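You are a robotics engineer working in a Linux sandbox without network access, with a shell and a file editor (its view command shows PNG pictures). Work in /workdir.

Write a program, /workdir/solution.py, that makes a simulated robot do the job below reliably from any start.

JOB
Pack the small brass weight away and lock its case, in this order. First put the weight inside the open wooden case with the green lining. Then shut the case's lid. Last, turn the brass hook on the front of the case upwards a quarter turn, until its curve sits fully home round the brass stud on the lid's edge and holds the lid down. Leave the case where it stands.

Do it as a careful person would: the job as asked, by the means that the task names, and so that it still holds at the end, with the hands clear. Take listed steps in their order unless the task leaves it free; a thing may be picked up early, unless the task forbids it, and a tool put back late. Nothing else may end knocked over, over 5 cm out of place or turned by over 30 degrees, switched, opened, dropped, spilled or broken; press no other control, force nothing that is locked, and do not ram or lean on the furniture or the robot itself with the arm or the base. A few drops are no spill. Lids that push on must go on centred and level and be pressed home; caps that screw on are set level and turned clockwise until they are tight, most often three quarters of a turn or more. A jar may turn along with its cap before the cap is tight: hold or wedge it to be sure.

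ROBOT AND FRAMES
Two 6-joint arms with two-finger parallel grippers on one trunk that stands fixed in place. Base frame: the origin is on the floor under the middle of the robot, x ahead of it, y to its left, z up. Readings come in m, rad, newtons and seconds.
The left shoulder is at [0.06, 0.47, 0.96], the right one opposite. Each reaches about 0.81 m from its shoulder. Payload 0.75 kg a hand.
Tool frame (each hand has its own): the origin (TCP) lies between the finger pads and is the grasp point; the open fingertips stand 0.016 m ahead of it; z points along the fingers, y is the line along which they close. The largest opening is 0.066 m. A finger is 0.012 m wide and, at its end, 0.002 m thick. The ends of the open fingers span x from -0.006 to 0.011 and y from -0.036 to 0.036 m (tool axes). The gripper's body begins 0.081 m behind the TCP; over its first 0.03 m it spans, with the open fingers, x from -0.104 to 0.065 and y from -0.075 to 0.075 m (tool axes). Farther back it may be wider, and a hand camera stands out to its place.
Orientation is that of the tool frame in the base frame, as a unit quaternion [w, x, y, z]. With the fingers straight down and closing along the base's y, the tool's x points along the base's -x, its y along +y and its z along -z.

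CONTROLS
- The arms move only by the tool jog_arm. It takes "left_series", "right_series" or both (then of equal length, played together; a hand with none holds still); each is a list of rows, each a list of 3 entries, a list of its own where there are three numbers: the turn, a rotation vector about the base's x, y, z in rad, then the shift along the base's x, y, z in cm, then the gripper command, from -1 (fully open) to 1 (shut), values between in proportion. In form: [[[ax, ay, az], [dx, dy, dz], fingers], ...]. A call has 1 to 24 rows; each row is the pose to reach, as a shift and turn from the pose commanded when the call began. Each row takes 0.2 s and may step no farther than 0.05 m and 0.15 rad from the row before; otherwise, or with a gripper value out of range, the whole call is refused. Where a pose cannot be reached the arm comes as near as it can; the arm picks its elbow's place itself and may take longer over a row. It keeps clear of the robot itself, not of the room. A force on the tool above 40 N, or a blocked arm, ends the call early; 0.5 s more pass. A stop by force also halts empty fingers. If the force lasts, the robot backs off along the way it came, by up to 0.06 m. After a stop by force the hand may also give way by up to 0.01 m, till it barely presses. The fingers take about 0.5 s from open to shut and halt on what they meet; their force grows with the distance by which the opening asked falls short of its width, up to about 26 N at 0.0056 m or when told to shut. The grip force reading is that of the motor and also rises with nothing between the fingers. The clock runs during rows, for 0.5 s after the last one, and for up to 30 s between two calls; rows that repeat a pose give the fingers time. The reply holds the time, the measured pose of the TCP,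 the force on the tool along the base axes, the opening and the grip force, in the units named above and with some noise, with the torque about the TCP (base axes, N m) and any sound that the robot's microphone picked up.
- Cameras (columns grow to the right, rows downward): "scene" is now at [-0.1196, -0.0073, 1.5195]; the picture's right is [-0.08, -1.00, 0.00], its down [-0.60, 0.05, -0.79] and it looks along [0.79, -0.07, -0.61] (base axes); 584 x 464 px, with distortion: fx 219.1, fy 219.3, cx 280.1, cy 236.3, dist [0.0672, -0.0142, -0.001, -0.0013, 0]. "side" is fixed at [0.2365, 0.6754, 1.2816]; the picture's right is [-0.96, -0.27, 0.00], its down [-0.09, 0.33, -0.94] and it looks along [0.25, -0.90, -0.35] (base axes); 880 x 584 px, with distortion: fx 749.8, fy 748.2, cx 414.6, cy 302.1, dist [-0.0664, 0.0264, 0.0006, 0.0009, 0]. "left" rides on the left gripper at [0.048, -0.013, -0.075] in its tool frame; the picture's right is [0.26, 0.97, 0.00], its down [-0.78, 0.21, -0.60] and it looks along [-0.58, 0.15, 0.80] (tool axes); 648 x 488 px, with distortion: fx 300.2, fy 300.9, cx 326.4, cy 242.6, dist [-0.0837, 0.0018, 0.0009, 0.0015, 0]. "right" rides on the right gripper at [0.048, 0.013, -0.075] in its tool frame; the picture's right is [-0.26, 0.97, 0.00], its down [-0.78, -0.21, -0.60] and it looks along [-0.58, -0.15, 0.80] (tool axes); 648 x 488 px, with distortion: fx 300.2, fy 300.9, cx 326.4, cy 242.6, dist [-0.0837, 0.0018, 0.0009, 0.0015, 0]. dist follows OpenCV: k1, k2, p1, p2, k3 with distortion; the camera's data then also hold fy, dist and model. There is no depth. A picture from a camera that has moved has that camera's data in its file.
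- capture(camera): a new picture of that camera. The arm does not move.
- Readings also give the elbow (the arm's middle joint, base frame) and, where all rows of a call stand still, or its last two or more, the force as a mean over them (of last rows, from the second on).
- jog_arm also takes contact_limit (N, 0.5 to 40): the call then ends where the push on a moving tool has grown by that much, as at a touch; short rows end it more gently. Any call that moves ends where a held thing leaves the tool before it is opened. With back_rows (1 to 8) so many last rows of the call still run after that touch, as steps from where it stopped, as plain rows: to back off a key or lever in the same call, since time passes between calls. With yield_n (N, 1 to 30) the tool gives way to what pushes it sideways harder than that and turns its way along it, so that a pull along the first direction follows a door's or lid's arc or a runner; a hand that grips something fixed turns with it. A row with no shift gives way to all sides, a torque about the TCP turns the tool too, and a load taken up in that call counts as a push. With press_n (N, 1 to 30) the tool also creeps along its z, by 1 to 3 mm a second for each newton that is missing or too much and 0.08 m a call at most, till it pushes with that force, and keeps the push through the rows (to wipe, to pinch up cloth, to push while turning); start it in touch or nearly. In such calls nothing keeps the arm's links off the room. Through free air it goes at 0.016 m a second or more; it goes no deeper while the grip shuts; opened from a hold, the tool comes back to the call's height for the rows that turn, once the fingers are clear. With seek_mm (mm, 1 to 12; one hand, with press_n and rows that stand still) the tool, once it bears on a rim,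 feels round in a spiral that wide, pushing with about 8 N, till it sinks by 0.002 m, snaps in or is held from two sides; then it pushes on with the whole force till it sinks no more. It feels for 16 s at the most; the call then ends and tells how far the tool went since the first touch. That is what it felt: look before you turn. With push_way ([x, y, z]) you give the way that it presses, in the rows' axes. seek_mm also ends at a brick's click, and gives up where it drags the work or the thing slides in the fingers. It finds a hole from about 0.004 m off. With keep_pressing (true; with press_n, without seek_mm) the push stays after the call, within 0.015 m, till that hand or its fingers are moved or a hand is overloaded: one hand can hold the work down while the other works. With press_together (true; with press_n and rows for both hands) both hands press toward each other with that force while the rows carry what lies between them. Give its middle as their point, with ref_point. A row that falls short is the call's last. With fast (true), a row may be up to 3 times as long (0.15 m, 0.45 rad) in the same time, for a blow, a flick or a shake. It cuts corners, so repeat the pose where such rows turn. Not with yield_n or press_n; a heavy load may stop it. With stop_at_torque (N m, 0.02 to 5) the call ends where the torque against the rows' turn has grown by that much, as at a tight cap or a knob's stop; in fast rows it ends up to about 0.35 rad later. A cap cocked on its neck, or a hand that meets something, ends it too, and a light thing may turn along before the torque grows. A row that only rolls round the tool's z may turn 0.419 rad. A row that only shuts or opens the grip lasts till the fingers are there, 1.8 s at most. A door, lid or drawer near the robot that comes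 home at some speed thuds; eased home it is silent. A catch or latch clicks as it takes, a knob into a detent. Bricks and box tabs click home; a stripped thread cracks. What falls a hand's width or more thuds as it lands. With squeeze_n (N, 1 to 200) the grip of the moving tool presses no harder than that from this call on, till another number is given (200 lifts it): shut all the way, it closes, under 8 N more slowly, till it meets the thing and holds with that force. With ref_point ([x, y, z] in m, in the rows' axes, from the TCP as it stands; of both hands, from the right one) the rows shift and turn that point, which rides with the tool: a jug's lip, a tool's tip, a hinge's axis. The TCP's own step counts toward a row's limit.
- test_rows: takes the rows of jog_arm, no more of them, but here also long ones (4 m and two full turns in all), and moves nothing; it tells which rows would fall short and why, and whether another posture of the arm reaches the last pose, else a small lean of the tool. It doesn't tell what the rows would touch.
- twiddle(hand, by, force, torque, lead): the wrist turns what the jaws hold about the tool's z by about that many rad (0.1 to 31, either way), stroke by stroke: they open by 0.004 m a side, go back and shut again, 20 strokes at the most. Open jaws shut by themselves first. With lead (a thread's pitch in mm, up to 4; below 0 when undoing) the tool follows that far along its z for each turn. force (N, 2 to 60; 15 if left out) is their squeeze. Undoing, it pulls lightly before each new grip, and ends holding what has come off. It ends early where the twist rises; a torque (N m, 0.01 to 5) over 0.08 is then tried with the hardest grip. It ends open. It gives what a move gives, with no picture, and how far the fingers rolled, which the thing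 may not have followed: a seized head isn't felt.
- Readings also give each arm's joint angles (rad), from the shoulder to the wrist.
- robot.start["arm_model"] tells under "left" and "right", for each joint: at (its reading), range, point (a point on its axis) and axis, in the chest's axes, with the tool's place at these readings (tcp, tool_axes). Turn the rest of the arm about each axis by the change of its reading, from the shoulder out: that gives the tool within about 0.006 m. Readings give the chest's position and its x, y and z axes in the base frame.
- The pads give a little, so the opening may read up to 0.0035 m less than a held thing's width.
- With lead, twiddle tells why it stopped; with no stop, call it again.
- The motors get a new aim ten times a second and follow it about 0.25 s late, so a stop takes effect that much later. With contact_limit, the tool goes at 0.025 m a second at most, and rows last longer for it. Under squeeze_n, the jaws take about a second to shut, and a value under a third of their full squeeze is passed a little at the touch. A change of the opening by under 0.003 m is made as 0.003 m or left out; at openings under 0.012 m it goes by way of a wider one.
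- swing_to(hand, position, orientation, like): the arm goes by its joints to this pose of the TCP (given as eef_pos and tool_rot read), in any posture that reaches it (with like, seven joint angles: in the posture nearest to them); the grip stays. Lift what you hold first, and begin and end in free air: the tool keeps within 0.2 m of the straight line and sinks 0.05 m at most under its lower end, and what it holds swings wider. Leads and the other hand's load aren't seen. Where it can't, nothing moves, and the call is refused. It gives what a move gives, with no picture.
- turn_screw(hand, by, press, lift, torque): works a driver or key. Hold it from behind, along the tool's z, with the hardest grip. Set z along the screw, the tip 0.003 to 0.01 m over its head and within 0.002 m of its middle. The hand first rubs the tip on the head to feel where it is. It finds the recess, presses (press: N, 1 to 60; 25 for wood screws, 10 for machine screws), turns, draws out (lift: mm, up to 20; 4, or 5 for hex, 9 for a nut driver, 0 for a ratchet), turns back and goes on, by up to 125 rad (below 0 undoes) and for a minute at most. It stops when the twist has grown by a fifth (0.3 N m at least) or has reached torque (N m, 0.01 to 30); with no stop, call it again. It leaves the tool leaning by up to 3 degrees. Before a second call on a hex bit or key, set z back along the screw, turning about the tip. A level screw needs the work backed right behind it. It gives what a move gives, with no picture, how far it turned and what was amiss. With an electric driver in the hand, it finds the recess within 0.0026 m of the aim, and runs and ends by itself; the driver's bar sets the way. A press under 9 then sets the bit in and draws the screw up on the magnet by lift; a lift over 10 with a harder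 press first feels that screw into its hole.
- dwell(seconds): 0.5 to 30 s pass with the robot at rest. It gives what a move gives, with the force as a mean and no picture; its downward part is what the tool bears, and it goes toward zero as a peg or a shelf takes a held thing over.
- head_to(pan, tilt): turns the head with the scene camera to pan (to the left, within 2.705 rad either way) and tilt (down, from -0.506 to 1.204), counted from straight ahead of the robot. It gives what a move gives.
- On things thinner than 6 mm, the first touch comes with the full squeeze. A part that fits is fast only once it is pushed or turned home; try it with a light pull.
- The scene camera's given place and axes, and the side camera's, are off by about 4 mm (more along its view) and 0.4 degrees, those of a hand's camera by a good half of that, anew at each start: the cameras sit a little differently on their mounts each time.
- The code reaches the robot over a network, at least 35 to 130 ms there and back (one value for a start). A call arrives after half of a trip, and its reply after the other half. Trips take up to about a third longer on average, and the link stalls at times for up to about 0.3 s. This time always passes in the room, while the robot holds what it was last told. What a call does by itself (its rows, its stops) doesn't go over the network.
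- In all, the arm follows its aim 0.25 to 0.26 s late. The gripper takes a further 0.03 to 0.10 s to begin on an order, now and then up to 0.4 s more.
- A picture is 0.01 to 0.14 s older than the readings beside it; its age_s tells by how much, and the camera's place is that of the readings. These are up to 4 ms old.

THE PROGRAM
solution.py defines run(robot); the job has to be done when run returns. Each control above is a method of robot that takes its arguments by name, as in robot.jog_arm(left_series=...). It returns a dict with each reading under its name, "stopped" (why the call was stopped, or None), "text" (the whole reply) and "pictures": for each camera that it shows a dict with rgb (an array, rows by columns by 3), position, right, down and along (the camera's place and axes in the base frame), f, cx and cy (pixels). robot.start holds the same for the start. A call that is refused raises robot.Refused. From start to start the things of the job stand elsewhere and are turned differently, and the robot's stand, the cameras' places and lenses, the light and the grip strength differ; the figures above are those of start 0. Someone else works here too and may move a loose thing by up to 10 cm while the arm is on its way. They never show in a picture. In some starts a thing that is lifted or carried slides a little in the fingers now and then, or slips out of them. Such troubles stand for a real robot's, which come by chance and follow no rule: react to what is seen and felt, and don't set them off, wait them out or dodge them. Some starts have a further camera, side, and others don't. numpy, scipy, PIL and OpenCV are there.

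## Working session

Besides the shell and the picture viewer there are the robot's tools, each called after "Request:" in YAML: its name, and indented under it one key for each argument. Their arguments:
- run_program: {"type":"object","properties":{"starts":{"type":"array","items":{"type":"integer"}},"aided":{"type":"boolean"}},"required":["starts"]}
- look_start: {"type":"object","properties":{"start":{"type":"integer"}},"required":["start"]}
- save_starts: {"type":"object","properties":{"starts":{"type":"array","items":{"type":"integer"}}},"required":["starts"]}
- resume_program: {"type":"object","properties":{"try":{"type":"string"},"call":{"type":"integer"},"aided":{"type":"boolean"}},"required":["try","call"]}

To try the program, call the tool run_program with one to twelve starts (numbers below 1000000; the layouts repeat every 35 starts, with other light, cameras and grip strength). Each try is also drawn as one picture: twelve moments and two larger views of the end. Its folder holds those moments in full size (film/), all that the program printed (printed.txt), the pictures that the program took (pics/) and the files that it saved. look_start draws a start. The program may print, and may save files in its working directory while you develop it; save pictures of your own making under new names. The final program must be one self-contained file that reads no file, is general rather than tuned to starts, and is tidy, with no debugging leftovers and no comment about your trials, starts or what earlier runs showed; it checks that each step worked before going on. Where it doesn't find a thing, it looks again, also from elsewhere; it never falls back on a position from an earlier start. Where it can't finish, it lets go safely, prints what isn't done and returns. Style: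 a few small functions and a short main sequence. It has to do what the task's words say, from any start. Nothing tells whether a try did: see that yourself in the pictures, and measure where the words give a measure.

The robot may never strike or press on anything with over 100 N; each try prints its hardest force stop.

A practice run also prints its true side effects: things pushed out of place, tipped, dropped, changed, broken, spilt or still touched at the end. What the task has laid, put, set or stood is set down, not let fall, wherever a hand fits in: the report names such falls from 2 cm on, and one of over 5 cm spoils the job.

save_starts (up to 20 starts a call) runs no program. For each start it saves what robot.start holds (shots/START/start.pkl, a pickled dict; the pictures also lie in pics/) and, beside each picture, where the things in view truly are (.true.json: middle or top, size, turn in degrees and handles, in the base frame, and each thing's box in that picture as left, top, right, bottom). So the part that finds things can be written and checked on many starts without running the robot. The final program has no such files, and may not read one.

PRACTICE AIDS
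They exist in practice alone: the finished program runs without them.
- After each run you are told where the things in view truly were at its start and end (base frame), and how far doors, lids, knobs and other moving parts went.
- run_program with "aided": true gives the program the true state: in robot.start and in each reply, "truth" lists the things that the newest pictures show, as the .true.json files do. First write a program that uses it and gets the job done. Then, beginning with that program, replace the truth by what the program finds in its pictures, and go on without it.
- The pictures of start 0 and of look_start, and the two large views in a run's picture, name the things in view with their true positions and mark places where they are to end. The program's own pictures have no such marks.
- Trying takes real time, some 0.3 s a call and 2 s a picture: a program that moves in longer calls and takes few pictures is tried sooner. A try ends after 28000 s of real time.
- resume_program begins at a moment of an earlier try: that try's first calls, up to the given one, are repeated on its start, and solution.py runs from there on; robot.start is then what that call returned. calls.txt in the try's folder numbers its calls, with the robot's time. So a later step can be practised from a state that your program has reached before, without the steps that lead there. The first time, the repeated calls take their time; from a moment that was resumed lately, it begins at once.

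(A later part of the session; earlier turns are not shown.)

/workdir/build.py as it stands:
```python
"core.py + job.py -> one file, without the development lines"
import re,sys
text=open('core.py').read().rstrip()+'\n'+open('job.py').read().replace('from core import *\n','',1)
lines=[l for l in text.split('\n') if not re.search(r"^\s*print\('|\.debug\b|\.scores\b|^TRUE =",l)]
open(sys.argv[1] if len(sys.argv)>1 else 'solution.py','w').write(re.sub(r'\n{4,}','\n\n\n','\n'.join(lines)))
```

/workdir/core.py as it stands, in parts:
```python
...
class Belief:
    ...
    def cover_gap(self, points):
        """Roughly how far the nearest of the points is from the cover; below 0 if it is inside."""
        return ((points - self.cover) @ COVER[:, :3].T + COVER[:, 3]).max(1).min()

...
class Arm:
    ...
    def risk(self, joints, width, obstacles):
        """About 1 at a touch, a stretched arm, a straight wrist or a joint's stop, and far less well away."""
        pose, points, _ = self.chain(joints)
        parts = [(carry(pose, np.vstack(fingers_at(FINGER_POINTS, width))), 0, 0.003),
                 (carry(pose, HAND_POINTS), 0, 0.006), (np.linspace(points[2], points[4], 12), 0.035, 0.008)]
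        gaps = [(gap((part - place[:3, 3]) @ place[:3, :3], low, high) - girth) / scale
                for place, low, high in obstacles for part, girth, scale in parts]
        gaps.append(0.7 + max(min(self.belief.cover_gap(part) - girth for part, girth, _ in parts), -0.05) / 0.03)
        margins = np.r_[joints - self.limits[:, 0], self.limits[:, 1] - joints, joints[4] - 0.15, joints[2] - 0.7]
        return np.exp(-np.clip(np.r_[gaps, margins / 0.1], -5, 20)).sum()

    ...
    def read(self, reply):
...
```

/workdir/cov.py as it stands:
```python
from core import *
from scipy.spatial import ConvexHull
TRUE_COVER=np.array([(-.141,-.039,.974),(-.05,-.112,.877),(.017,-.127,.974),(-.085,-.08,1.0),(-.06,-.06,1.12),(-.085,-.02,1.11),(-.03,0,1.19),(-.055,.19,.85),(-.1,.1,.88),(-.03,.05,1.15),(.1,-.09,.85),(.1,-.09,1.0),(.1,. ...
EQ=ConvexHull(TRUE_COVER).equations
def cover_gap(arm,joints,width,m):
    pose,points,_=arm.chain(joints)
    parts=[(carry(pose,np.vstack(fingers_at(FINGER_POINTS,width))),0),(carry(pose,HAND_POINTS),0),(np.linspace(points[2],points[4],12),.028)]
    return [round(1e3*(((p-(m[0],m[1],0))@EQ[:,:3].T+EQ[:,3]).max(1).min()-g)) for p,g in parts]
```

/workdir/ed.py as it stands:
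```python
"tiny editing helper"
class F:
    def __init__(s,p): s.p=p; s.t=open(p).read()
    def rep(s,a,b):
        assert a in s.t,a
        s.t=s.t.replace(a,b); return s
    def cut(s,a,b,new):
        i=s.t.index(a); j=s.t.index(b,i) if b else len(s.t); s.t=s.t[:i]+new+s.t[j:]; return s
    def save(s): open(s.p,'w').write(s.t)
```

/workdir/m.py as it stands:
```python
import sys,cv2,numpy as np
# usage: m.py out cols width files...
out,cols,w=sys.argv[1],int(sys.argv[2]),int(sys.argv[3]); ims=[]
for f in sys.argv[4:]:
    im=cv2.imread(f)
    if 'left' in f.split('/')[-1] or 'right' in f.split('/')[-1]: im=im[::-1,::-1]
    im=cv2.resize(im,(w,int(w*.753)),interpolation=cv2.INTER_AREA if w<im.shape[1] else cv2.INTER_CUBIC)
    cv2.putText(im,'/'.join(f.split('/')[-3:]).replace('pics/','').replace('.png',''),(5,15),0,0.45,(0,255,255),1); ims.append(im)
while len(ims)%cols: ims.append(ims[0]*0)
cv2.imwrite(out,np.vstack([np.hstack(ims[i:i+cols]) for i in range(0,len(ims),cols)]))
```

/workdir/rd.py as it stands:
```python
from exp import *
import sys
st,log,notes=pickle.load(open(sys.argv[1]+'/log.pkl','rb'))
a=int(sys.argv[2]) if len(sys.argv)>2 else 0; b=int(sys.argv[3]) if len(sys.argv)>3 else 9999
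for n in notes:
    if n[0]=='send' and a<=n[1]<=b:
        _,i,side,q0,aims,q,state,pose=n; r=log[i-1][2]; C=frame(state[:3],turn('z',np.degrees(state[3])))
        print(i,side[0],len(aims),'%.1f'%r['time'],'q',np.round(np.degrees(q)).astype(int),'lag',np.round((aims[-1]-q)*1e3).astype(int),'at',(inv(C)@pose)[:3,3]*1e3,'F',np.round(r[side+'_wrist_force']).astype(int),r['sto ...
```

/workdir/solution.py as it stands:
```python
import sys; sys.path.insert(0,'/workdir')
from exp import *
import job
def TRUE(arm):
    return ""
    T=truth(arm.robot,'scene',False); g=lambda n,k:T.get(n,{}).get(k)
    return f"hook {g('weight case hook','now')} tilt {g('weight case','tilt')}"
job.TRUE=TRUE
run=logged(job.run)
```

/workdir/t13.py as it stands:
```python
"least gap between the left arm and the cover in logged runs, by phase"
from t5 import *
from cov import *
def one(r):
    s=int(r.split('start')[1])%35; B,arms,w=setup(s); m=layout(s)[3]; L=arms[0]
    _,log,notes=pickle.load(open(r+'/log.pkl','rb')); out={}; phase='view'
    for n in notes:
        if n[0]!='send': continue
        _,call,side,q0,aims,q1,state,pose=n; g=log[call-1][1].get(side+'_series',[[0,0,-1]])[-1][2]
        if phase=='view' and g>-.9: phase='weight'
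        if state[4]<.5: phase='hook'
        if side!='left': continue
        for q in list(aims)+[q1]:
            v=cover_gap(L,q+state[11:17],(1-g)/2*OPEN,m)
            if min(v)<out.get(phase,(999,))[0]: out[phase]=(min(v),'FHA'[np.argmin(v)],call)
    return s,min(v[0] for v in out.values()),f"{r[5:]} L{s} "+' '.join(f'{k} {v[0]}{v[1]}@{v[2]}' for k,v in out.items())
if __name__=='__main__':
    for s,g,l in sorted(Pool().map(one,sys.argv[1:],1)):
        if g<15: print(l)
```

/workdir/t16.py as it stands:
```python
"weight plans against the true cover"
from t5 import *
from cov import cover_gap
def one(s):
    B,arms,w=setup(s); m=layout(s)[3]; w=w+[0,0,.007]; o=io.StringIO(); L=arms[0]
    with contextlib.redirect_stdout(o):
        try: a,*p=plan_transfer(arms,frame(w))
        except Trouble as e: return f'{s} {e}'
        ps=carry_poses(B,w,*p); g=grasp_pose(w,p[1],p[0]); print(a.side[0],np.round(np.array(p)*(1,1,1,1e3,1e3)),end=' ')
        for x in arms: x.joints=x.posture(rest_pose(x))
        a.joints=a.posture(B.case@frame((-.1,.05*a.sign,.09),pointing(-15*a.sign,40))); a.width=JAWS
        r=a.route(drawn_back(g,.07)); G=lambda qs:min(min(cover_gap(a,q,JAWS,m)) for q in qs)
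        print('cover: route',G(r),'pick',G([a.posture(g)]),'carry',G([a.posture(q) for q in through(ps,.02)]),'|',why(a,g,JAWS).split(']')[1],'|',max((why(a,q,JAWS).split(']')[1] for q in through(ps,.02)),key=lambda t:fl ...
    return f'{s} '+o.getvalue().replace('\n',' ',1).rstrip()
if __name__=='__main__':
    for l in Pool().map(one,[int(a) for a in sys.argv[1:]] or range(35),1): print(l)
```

Request:
run_program:
  starts: [237,272,255,290,264,268,246,249]
  aided: true

```text
start 237: the program ran to its end; ended at 312 s after 113 calls; force stops 0; side effects: none; picture: runs/028_start237/film.png
truly, at the start (base frame, m): 20 gram weight middle [0.386, 0.036, 0.86], turned 149.0 degrees; weight case middle [0.602, -0.1, 0.872], turned -96.0 degrees; weight case lid middle [0.674, -0.107, 0.947], turned to 100.0 degrees (shut 0.0, open 100.0); weight case hook middle [0.538, -0.152, 0.873], turned to 90.0 degrees (shut 0.0, open 90.0); travelling microscope screw drum middle [0.554, 0.168, 1.12], turned to 0.0 degrees (shut 0.0, open 3600.0)
truly, at the end (base frame, m): 20 gram weight middle [0.611, -0.133, 0.868], turned 98.0 degrees; weight case middle [0.607, -0.097, 0.872], turned -94.0 degrees; weight case lid middle [0.607, -0.097, 0.902], turned to -0.0 degrees (shut 0.0, open 100.0); weight case hook middle [0.545, -0.141, 0.889], turned to 0.0 degrees (shut 0.0, open 90.0); travelling microscope screw drum middle [0.554, 0.168, 1.12], turned to 0.0 degrees (shut 0.0, open 3600.0)
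truly, parts that move: weight case lid turns from 0 (shut) to 100 (open) degrees: 100 at the start, -0 to 100 on the way, -0 at the end; weight case hook turns from 0 (shut) to 90 (open) degrees: 90 at the start, -0 to 90 on the way, 0 at the end; travelling microscope screw drum turns from 0 (shut) to 3600 (open) degrees: 0 at the start, 0 to 0 on the way, 0 at the end; microscope bench third top drawer slides from 0 (shut) to 370 (open) mm: 0 at the start, 0 to 0 on the way, 0 at the end; microscope bench third upper drawer slides from 0 (shut) to 370 (open) mm: 0 at the start, 0 to 0 on the way, 0 at the end; travelling microscope carriage slides from 0 (shut) to 50 (open) mm: 0 at the start, 0 to 0 on the way, 0 at the end
Done.

start 272: the program ran to its end; ended at 314 s after 110 calls; force stops 0; side effects: none; picture: runs/028_start272/film.png
truly, at the start (base frame, m): 20 gram weight middle [0.386, 0.036, 0.86], turned 149.0 degrees; weight case middle [0.602, -0.1, 0.872], turned -96.0 degrees; weight case lid middle [0.674, -0.107, 0.947], turned to 100.0 degrees (shut 0.0, open 100.0); weight case hook middle [0.538, -0.152, 0.873], turned to 90.0 degrees (shut 0.0, open 90.0); travelling microscope screw drum middle [0.554, 0.168, 1.12], turned to 0.0 degrees (shut 0.0, open 3600.0)
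truly, at the end (base frame, m): 20 gram weight middle [0.61, -0.134, 0.868], turned 98.0 degrees; weight case middle [0.605, -0.097, 0.872], turned -95.0 degrees; weight case lid middle [0.605, -0.097, 0.902], turned to -0.0 degrees (shut 0.0, open 100.0); weight case hook middle [0.543, -0.141, 0.889], turned to 0.0 degrees (shut 0.0, open 90.0); travelling microscope screw drum middle [0.554, 0.168, 1.12], turned to 0.0 degrees (shut 0.0, open 3600.0)
truly, parts that move: weight case lid turns from 0 (shut) to 100 (open) degrees: 100 at the start, -0 to 100 on the way, -0 at the end; weight case hook turns from 0 (shut) to 90 (open) degrees: 90 at the start, -0 to 90 on the way, 0 at the end; travelling microscope screw drum turns from 0 (shut) to 3600 (open) degrees: 0 at the start, 0 to 0 on the way, 0 at the end; microscope bench third top drawer slides from 0 (shut) to 370 (open) mm: 0 at the start, 0 to 0 on the way, 0 at the end; microscope bench third upper drawer slides from 0 (shut) to 370 (open) mm: 0 at the start, 0 to 0 on the way, 0 at the end; travelling microscope carriage slides from 0 (shut) to 50 (open) mm: 0 at the start, 0 to 0 on the way, 0 at the end
Done.

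start 255: the program ran to its end; ended at 315 s after 120 calls; force stops 0; side effects: none; picture: runs/028_start255/film.png
truly, at the start (base frame, m): 20 gram weight middle [0.445, -0.014, 0.86], turned 53.0 degrees; weight case middle [0.624, -0.118, 0.872], turned -95.0 degrees; weight case lid middle [0.696, -0.125, 0.947], turned to 100.0 degrees (shut 0.0, open 100.0); weight case hook middle [0.56, -0.171, 0.873], turned to 90.0 degrees (shut 0.0, open 90.0); travelling microscope screw drum middle [0.554, 0.168, 1.12], turned to 0.0 degrees (shut 0.0, open 3600.0)
truly, at the end (base frame, m): 20 gram weight middle [0.636, -0.152, 0.868], turned 0.0 degrees; weight case middle [0.628, -0.116, 0.872], turned -94.0 degrees; weight case lid middle [0.628, -0.116, 0.902], turned to -0.0 degrees (shut 0.0, open 100.0); weight case hook middle [0.566, -0.16, 0.889], turned to 0.0 degrees (shut 0.0, open 90.0); travelling microscope screw drum middle [0.554, 0.168, 1.12], turned to 0.0 degrees (shut 0.0, open 3600.0)
truly, parts that move: weight case lid turns from 0 (shut) to 100 (open) degrees: 100 at the start, -0 to 100 on the way, -0 at the end; weight case hook turns from 0 (shut) to 90 (open) degrees: 90 at the start, -0 to 90 on the way, 0 at the end; travelling microscope screw drum turns from 0 (shut) to 3600 (open) degrees: 0 at the start, 0 to 0 on the way, 0 at the end; microscope bench third top drawer slides from 0 (shut) to 370 (open) mm: 0 at the start, 0 to 0 on the way, 0 at the end; microscope bench third upper drawer slides from 0 (shut) to 370 (open) mm: 0 at the start, 0 to 0 on the way, 0 at the end; travelling microscope carriage slides from 0 (shut) to 50 (open) mm: 0 at the start, 0 to 0 on the way, 0 at the end
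Done.

start 290: the program ran to its end; ended at 298 s after 112 calls; force stops 0; side effects: none; picture: runs/028_start290/film.png
truly, at the start (base frame, m): 20 gram weight middle [0.445, -0.014, 0.86], turned 53.0 degrees; weight case middle [0.624, -0.118, 0.872], turned -95.0 degrees; weight case lid middle [0.696, -0.125, 0.947], turned to 100.0 degrees (shut 0.0, open 100.0); weight case hook middle [0.56, -0.171, 0.873], turned to 90.0 degrees (shut 0.0, open 90.0); travelling microscope screw drum middle [0.554, 0.168, 1.12], turned to 0.0 degrees (shut 0.0, open 3600.0)
truly, at the end (base frame, m): 20 gram weight middle [0.632, -0.152, 0.868], turned -17.0 degrees; weight case middle [0.627, -0.116, 0.872], turned -95.0 degrees; weight case lid middle [0.627, -0.116, 0.902], turned to -0.0 degrees (shut 0.0, open 100.0); weight case hook middle [0.564, -0.159, 0.889], turned to 0.0 degrees (shut 0.0, open 90.0); travelling microscope screw drum middle [0.554, 0.168, 1.12], turned to 0.0 degrees (shut 0.0, open 3600.0)
truly, parts that move: weight case lid turns from 0 (shut) to 100 (open) degrees: 100 at the start, -0 to 100 on the way, -0 at the end; weight case hook turns from 0 (shut) to 90 (open) degrees: 90 at the start, -0 to 90 on the way, 0 at the end; travelling microscope screw drum turns from 0 (shut) to 3600 (open) degrees: 0 at the start, 0 to 0 on the way, 0 at the end; microscope bench third top drawer slides from 0 (shut) to 370 (open) mm: 0 at the start, 0 to 0 on the way, 0 at the end; microscope bench third upper drawer slides from 0 (shut) to 370 (open) mm: 0 at the start, 0 to 0 on the way, 0 at the end; travelling microscope carriage slides from 0 (shut) to 50 (open) mm: 0 at the start, 0 to 0 on the way,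 0 at the end
Done.

start 264: the program ran to its end; ended at 355 s after 128 calls; force stops 0; side effects: none; picture: runs/028_start264/film.png
truly, at the start (base frame, m): 20 gram weight middle [0.59, 0.199, 0.86], turned -14.0 degrees; weight case middle [0.446, 0.092, 0.872], turned -104.0 degrees; weight case lid middle [0.516, 0.074, 0.947], turned to 100.0 degrees (shut 0.0, open 100.0); weight case hook middle [0.375, 0.05, 0.873], turned to 90.0 degrees (shut 0.0, open 90.0); travelling microscope screw drum middle [0.554, 0.368, 1.12], turned to 0.0 degrees (shut 0.0, open 3600.0)
truly, at the end (base frame, m): 20 gram weight middle [0.471, 0.09, 0.868], turned 28.0 degrees; weight case middle [0.448, 0.094, 0.872], turned -106.0 degrees; weight case lid middle [0.448, 0.094, 0.902], turned to -0.0 degrees (shut 0.0, open 100.0); weight case hook middle [0.379, 0.063, 0.889], turned to 0.0 degrees (shut 0.0, open 90.0); travelling microscope screw drum middle [0.554, 0.368, 1.12], turned to 0.0 degrees (shut 0.0, open 3600.0)
truly, parts that move: weight case lid turns from 0 (shut) to 100 (open) degrees: 100 at the start, -0 to 100 on the way, -0 at the end; weight case hook turns from 0 (shut) to 90 (open) degrees: 90 at the start, -0 to 90 on the way, 0 at the end; travelling microscope screw drum turns from 0 (shut) to 3600 (open) degrees: 0 at the start, 0 to 0 on the way, 0 at the end; microscope bench third top drawer slides from 0 (shut) to 370 (open) mm: 0 at the start, 0 to 0 on the way, 0 at the end; travelling microscope carriage slides from 0 (shut) to 50 (open) mm: 0 at the start, 0 to 0 on the way, 0 at the end; microscope bench third upper drawer slides from 0 (shut) to 370 (open) mm: 0 at the start, 0 to 0 on the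 way, 0 at the end
Done.

start 268: the program ran to its end; ended at 319 s after 117 calls; force stops 0; side effects: none; picture: runs/028_start268/film.png
truly, at the start (base frame, m): 20 gram weight middle [0.595, 0.202, 0.86], turned -62.0 degrees; weight case middle [0.467, 0.051, 0.872], turned -78.0 degrees; weight case lid middle [0.538, 0.066, 0.947], turned to 100.0 degrees (shut 0.0, open 100.0); weight case hook middle [0.422, -0.019, 0.873], turned to 90.0 degrees (shut 0.0, open 90.0); travelling microscope screw drum middle [0.554, 0.418, 1.12], turned to 0.6 degrees (shut 0.0, open 3600.0)
truly, at the end (base frame, m): 20 gram weight middle [0.47, 0.056, 0.868], turned 35.0 degrees; weight case middle [0.473, 0.054, 0.872], turned -78.0 degrees; weight case lid middle [0.473, 0.054, 0.902], turned to -0.0 degrees (shut 0.0, open 100.0); weight case hook middle [0.425, -0.005, 0.889], turned to 0.0 degrees (shut 0.0, open 90.0); travelling microscope screw drum middle [0.554, 0.418, 1.12], turned to 0.6 degrees (shut 0.0, open 3600.0)
truly, parts that move: weight case lid turns from 0 (shut) to 100 (open) degrees: 100 at the start, -0 to 100 on the way, -0 at the end; weight case hook turns from 0 (shut) to 90 (open) degrees: 90 at the start, -0 to 90 on the way, 0 at the end; travelling microscope screw drum turns from 0 (shut) to 3600 (open) degrees: 0.6 at the start, 0.6 to 0.6 on the way, 0.6 at the end; travelling microscope zero button slides from 0 (shut) to 3 (open) mm: -0 at the start, -0 to -0 on the way, -0 at the end; travelling microscope carriage slides from 0 (shut) to 50 (open) mm: 0 at the start, 0 to 0 on the way, 0 at the end; microscope bench third top drawer slides from 0 (shut) to 370 (open) mm: 0 at the start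, 0 to 0 on the way, 0 at the end; microscope bench third upper drawer slides from 0 (shut) to 370 (open) mm: 0 at the start, 0 to 0 on the way, 0 at the end
Done.

start 246: the program ran to its end; ended at 343 s after 125 calls; force stops 0; side effects: none; picture: runs/028_start246/film.png
truly, at the start (base frame, m): 20 gram weight middle [0.591, 0.242, 0.86], turned -119.0 degrees; weight case middle [0.55, 0.1, 0.872], turned -90.0 degrees; weight case lid middle [0.622, 0.1, 0.947], turned to 100.0 degrees (shut 0.0, open 100.0); weight case hook middle [0.491, 0.042, 0.873], turned to 90.0 degrees (shut 0.0, open 90.0); travelling microscope screw drum middle [0.554, 0.418, 1.12], turned to 0.0 degrees (shut 0.0, open 3600.0)
truly, at the end (base frame, m): 20 gram weight middle [0.563, 0.105, 0.868], turned -107.0 degrees; weight case middle [0.553, 0.104, 0.872], turned -91.0 degrees; weight case lid middle [0.553, 0.104, 0.902], turned to -0.0 degrees (shut 0.0, open 100.0); weight case hook middle [0.493, 0.057, 0.889], turned to 0.0 degrees (shut 0.0, open 90.0); travelling microscope screw drum middle [0.554, 0.418, 1.12], turned to 0.0 degrees (shut 0.0, open 3600.0)
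truly, parts that move: weight case lid turns from 0 (shut) to 100 (open) degrees: 100 at the start, -0 to 100 on the way, -0 at the end; weight case hook turns from 0 (shut) to 90 (open) degrees: 90 at the start, -0 to 90 on the way, 0 at the end; travelling microscope screw drum turns from 0 (shut) to 3600 (open) degrees: 0 at the start, 0 to 0 on the way, 0 at the end; microscope bench third top drawer slides from 0 (shut) to 370 (open) mm: 0 at the start, 0 to 0 on the way, 0 at the end; microscope bench third upper drawer slides from 0 (shut) to 370 (open) mm: 0 at the start, 0 to 0 on the way, 0 at the end; travelling microscope zero button slides from 0 (shut) to 3 (open) mm: -0 at the start, -0 to -0 on the way, -0 at the end; travelling microscope carriage slides from 0 (shut) to 50 (open) mm: 0 at the start, 0 to 0 on the way, 0 at the end
Done.

start 249: the program ran to its end; ended at 312 s after 107 calls; force stops 0; side effects: none; picture: runs/028_start249/film.png
truly, at the start (base frame, m): 20 gram weight middle [0.397, 0.107, 0.86], turned 169.0 degrees; weight case middle [0.57, 0.044, 0.872], turned -99.0 degrees; weight case lid middle [0.642, 0.033, 0.947], turned to 100.0 degrees (shut 0.0, open 100.0); weight case hook middle [0.503, -0.004, 0.873], turned to 90.0 degrees (shut 0.0, open 90.0); travelling microscope screw drum middle [0.554, 0.318, 1.12], turned to 0.0 degrees (shut 0.0, open 3600.0)
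truly, at the end (base frame, m): 20 gram weight middle [0.587, 0.075, 0.868], turned 164.0 degrees; weight case middle [0.574, 0.045, 0.872], turned -99.0 degrees; weight case lid middle [0.574, 0.045, 0.902], turned to -0.0 degrees (shut 0.0, open 100.0); weight case hook middle [0.509, 0.007, 0.889], turned to 0.0 degrees (shut 0.0, open 90.0); travelling microscope screw drum middle [0.554, 0.318, 1.12], turned to 0.0 degrees (shut 0.0, open 3600.0)
truly, parts that move: weight case lid turns from 0 (shut) to 100 (open) degrees: 100 at the start, -0 to 100 on the way, -0 at the end; weight case hook turns from 0 (shut) to 90 (open) degrees: 90 at the start, -0 to 90 on the way, 0 at the end; travelling microscope screw drum turns from 0 (shut) to 3600 (open) degrees: 0 at the start, 0 to 0 on the way, 0 at the end; microscope bench third top drawer slides from 0 (shut) to 370 (open) mm: 0 at the start, 0 to 0 on the way, 0 at the end; microscope bench third upper drawer slides from 0 (shut) to 370 (open) mm: 0 at the start, 0 to 0 on the way, 0 at the end; travelling microscope carriage slides from 0 (shut) to 50 (open) mm: 0 at the start, 0 to 0 on the way, 0 at the end
Done.
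```

```bash
cd /workdir && cp core.py core_028.py && cp job.py job_028.py && python3 build.py good_028.py; export OMP_NUM_THREADS=1; python3 t13.py runs/028_*; python3 - <<'E'
import cv2,glob,numpy as np
rows=[[],[]]
for s in (237,272,255,290,264,268,246):
    fs=sorted(glob.glob(f'/workdir/runs/028_start{s}/film/*.png'))
    for k,f in enumerate((fs[1],fs[-1])):
        im=cv2.imread(f); h,w=im.shape[:2]; x0=.1 if s in(237,272,255,290) else .05
        im=cv2.resize(im[int(h*.05):int(h*.6),int(w*x0):int(w*(x0+.45))],(210,200),interpolation=cv2.INTER_AREA); cv2.putText(im,f'{s} '+f.split('_')[-1][:-4],(5,15),0,0.45,(0,255,255),1); rows[k].append(im)
cv2.imwrite('/workdir/v/a.png',np.vstack([np.hstack(r) for r in rows]))
E
ls runs/027_start241/pics | grep png | tr '\n' ' '
```

```text
028_start246 L1 view 112H@19 weight -27H@27 hook 126F@122
028_start255 L10 view 5H@18 hook -23H@86
028_start290 L10 view 8H@18 hook -20H@80
028_start264 L19 view 91H@19 weight -82H@24 hook 121F@76
028_start268 L23 view 57H@1 weight -44H@39 hook 149H@79
028_start272 L27 view 12H@18 hook -29H@83
028_start237 L27 view 11H@18 hook -27H@84
000_left.png 000_right.png 000_scene.png 000_side.png 008_scene.png 012_right.png 015_right.png 017_right.png 023_left.png 026_left.png 028_left.png 033_left.png 037_left.png 044_left.png 053_left.png 061_right.png 070_right.png 085_right.png 092_scene.png 095_left.png 102_left.png 115_left.png 118_left.png 136_left.png 142_left.png 
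```

View /workdir/v/a.png

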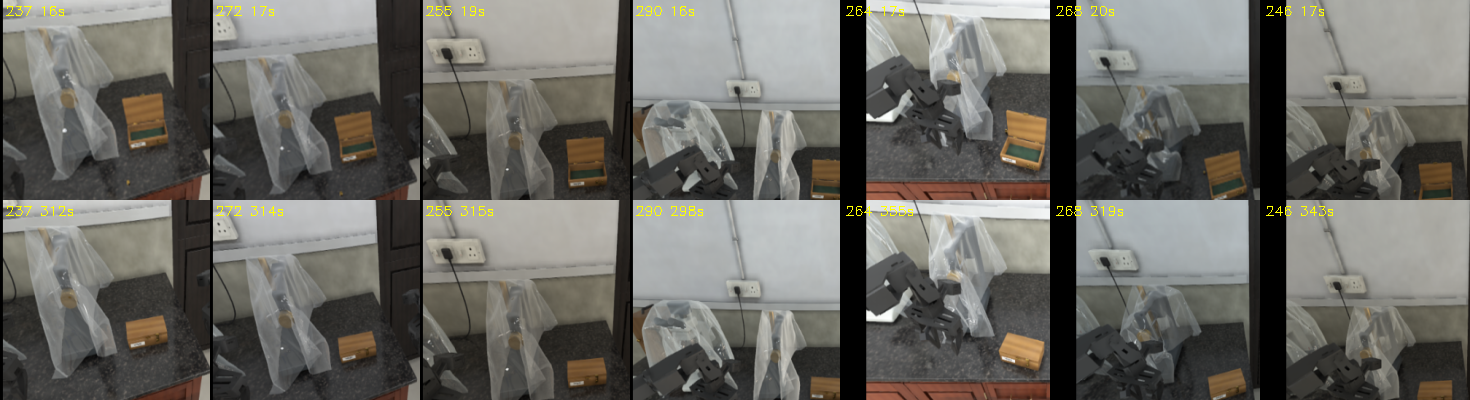

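```bash
cd /workdir && python3 - <<'E'
from ed import F
F('core.py').rep('''        gaps.append(0.7 + max(min(self.belief.cover_gap(part) - girth for part, girth, _ in parts), -0.05) / 0.03)
''','''        cover_gap = min(self.belief.cover_gap(part) - girth for part, girth, _ in parts)
''').rep('''        return np.exp(-np.clip(np.r_[gaps, margins / 0.1], -5, 20)).sum()''','''        return np.exp(-np.clip(np.r_[gaps, margins / 0.1], -5, 20)).sum() + 0.8 * np.logaddexp(0, -cover_gap / 0.018)''').save()
E
P=runs/027_start241/pics; python3 m.py v/a.png 4 380 $P/053_left.png $P/061_right.png $P/070_right.png $P/085_right.png; export OMP_NUM_THREADS=1; python3 t16.py 19 23 1 14 | cut -c1-130; python3 t12.py 10 27; python3 rd.py runs/028_start264 22 25 | cut -c1-170
```

```text
19 cost 4.02 l [ 22. -77. -14.  -9. -19.] cover: route -51 pick -40 carry -58 |  nH:2.2 o7F:0.4 o4H:0.3 o4F:0.1 |  nH:3.2 o8A:0.2
23 cost 2.79 l [ 32. -60.  -2.   3.   2.] cover: route -17 pick -14 carry -31 |  nH:0.8 o7F:0.4 o4H:0.2 |  nH:1.4
1 cost 3.28 l [ 32. -10.   0.  10.   5.] cover: route -15 pick -27 carry -22 |  nH:1.2 o7F:0.4 o4H:0.4 o3F:0.2 |  nH:1.0
14 cost 1.7 l [32. -8. -1.  9. 30.] cover: route 31 pick 16 carry 21 |  o7F:0.4 nH:0.3 |  o5F:0.6
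10 cost 4.15 r 5 [-40.  53. -41.  59.  40.] gap [34, -6, 4] route 2 2  nH:0.6 elbow:0.2 wrist:0.2 o4F:0.1 0.95
27 cost 3.96 r 5 [-39.  43. -45.  56.  40.] gap [32, -10, 1] route -1 -1  nH:0.6 o24H:0.2 o4F:0.1 wrist:0.1 0.92
22 l 23 91.1 q [ 50 -29 125 -10  53  18] lag [  4  20 -23  -5   4   8] at [-199.   107.7  207.1] F [-8  7 -6] 
23 l 23 96.2 q [ 16  26  89  44  39 -64] lag [  1   5  -8 -26 -21  15] at [ 90.8 156.9  79.8] F [-17   3   1] 
24 l 2 97.2 q [ 16  26  89  43  38 -64] lag [ 3  3 -6 -8 -3  8] at [ 94.1 161.2  79.5] F [-17   6   0] 
```

View /workdir/v/a.png

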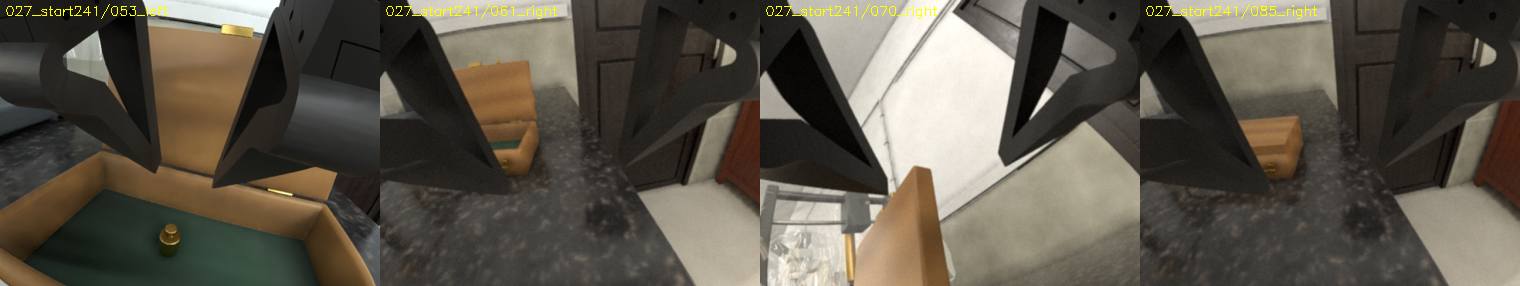

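```bash
cd /workdir && python3 build.py && python3 -m py_compile solution.py && cp solution.py good_029.py && awk 'length>120{print FILENAME": "FNR": "length}' solution.py; grep -n "print(\|debug\|TRUE\|leftmost\|neighbourhood" solution.py; python3 - <<'E'
import ast,re,collections
src=open('/workdir/solution.py').read(); t=ast.parse(src)
names=collections.Counter(re.findall(r'[A-Za-z_]\w*',src))
defs=[n.name for n in ast.walk(t) if isinstance(n,(ast.FunctionDef,ast.ClassDef))]
defs+=[x.id for n in t.body if isinstance(n,ast.Assign) for tg in n.targets for x in ast.walk(tg) if isinstance(x,ast.Name)]
print('unused',[d for d in defs if names[d]<2])
E
md5sum solution.py
```

```text
1114:            print(f"{step.__name__}: {trouble}")
1126:    print("Not done: " + ", ".join(step.__name__ for step in to_do) if to_do else "Done.")
unused ['run']
148c84a694a37394ae9b7a43034e3e9d  solution.py
```

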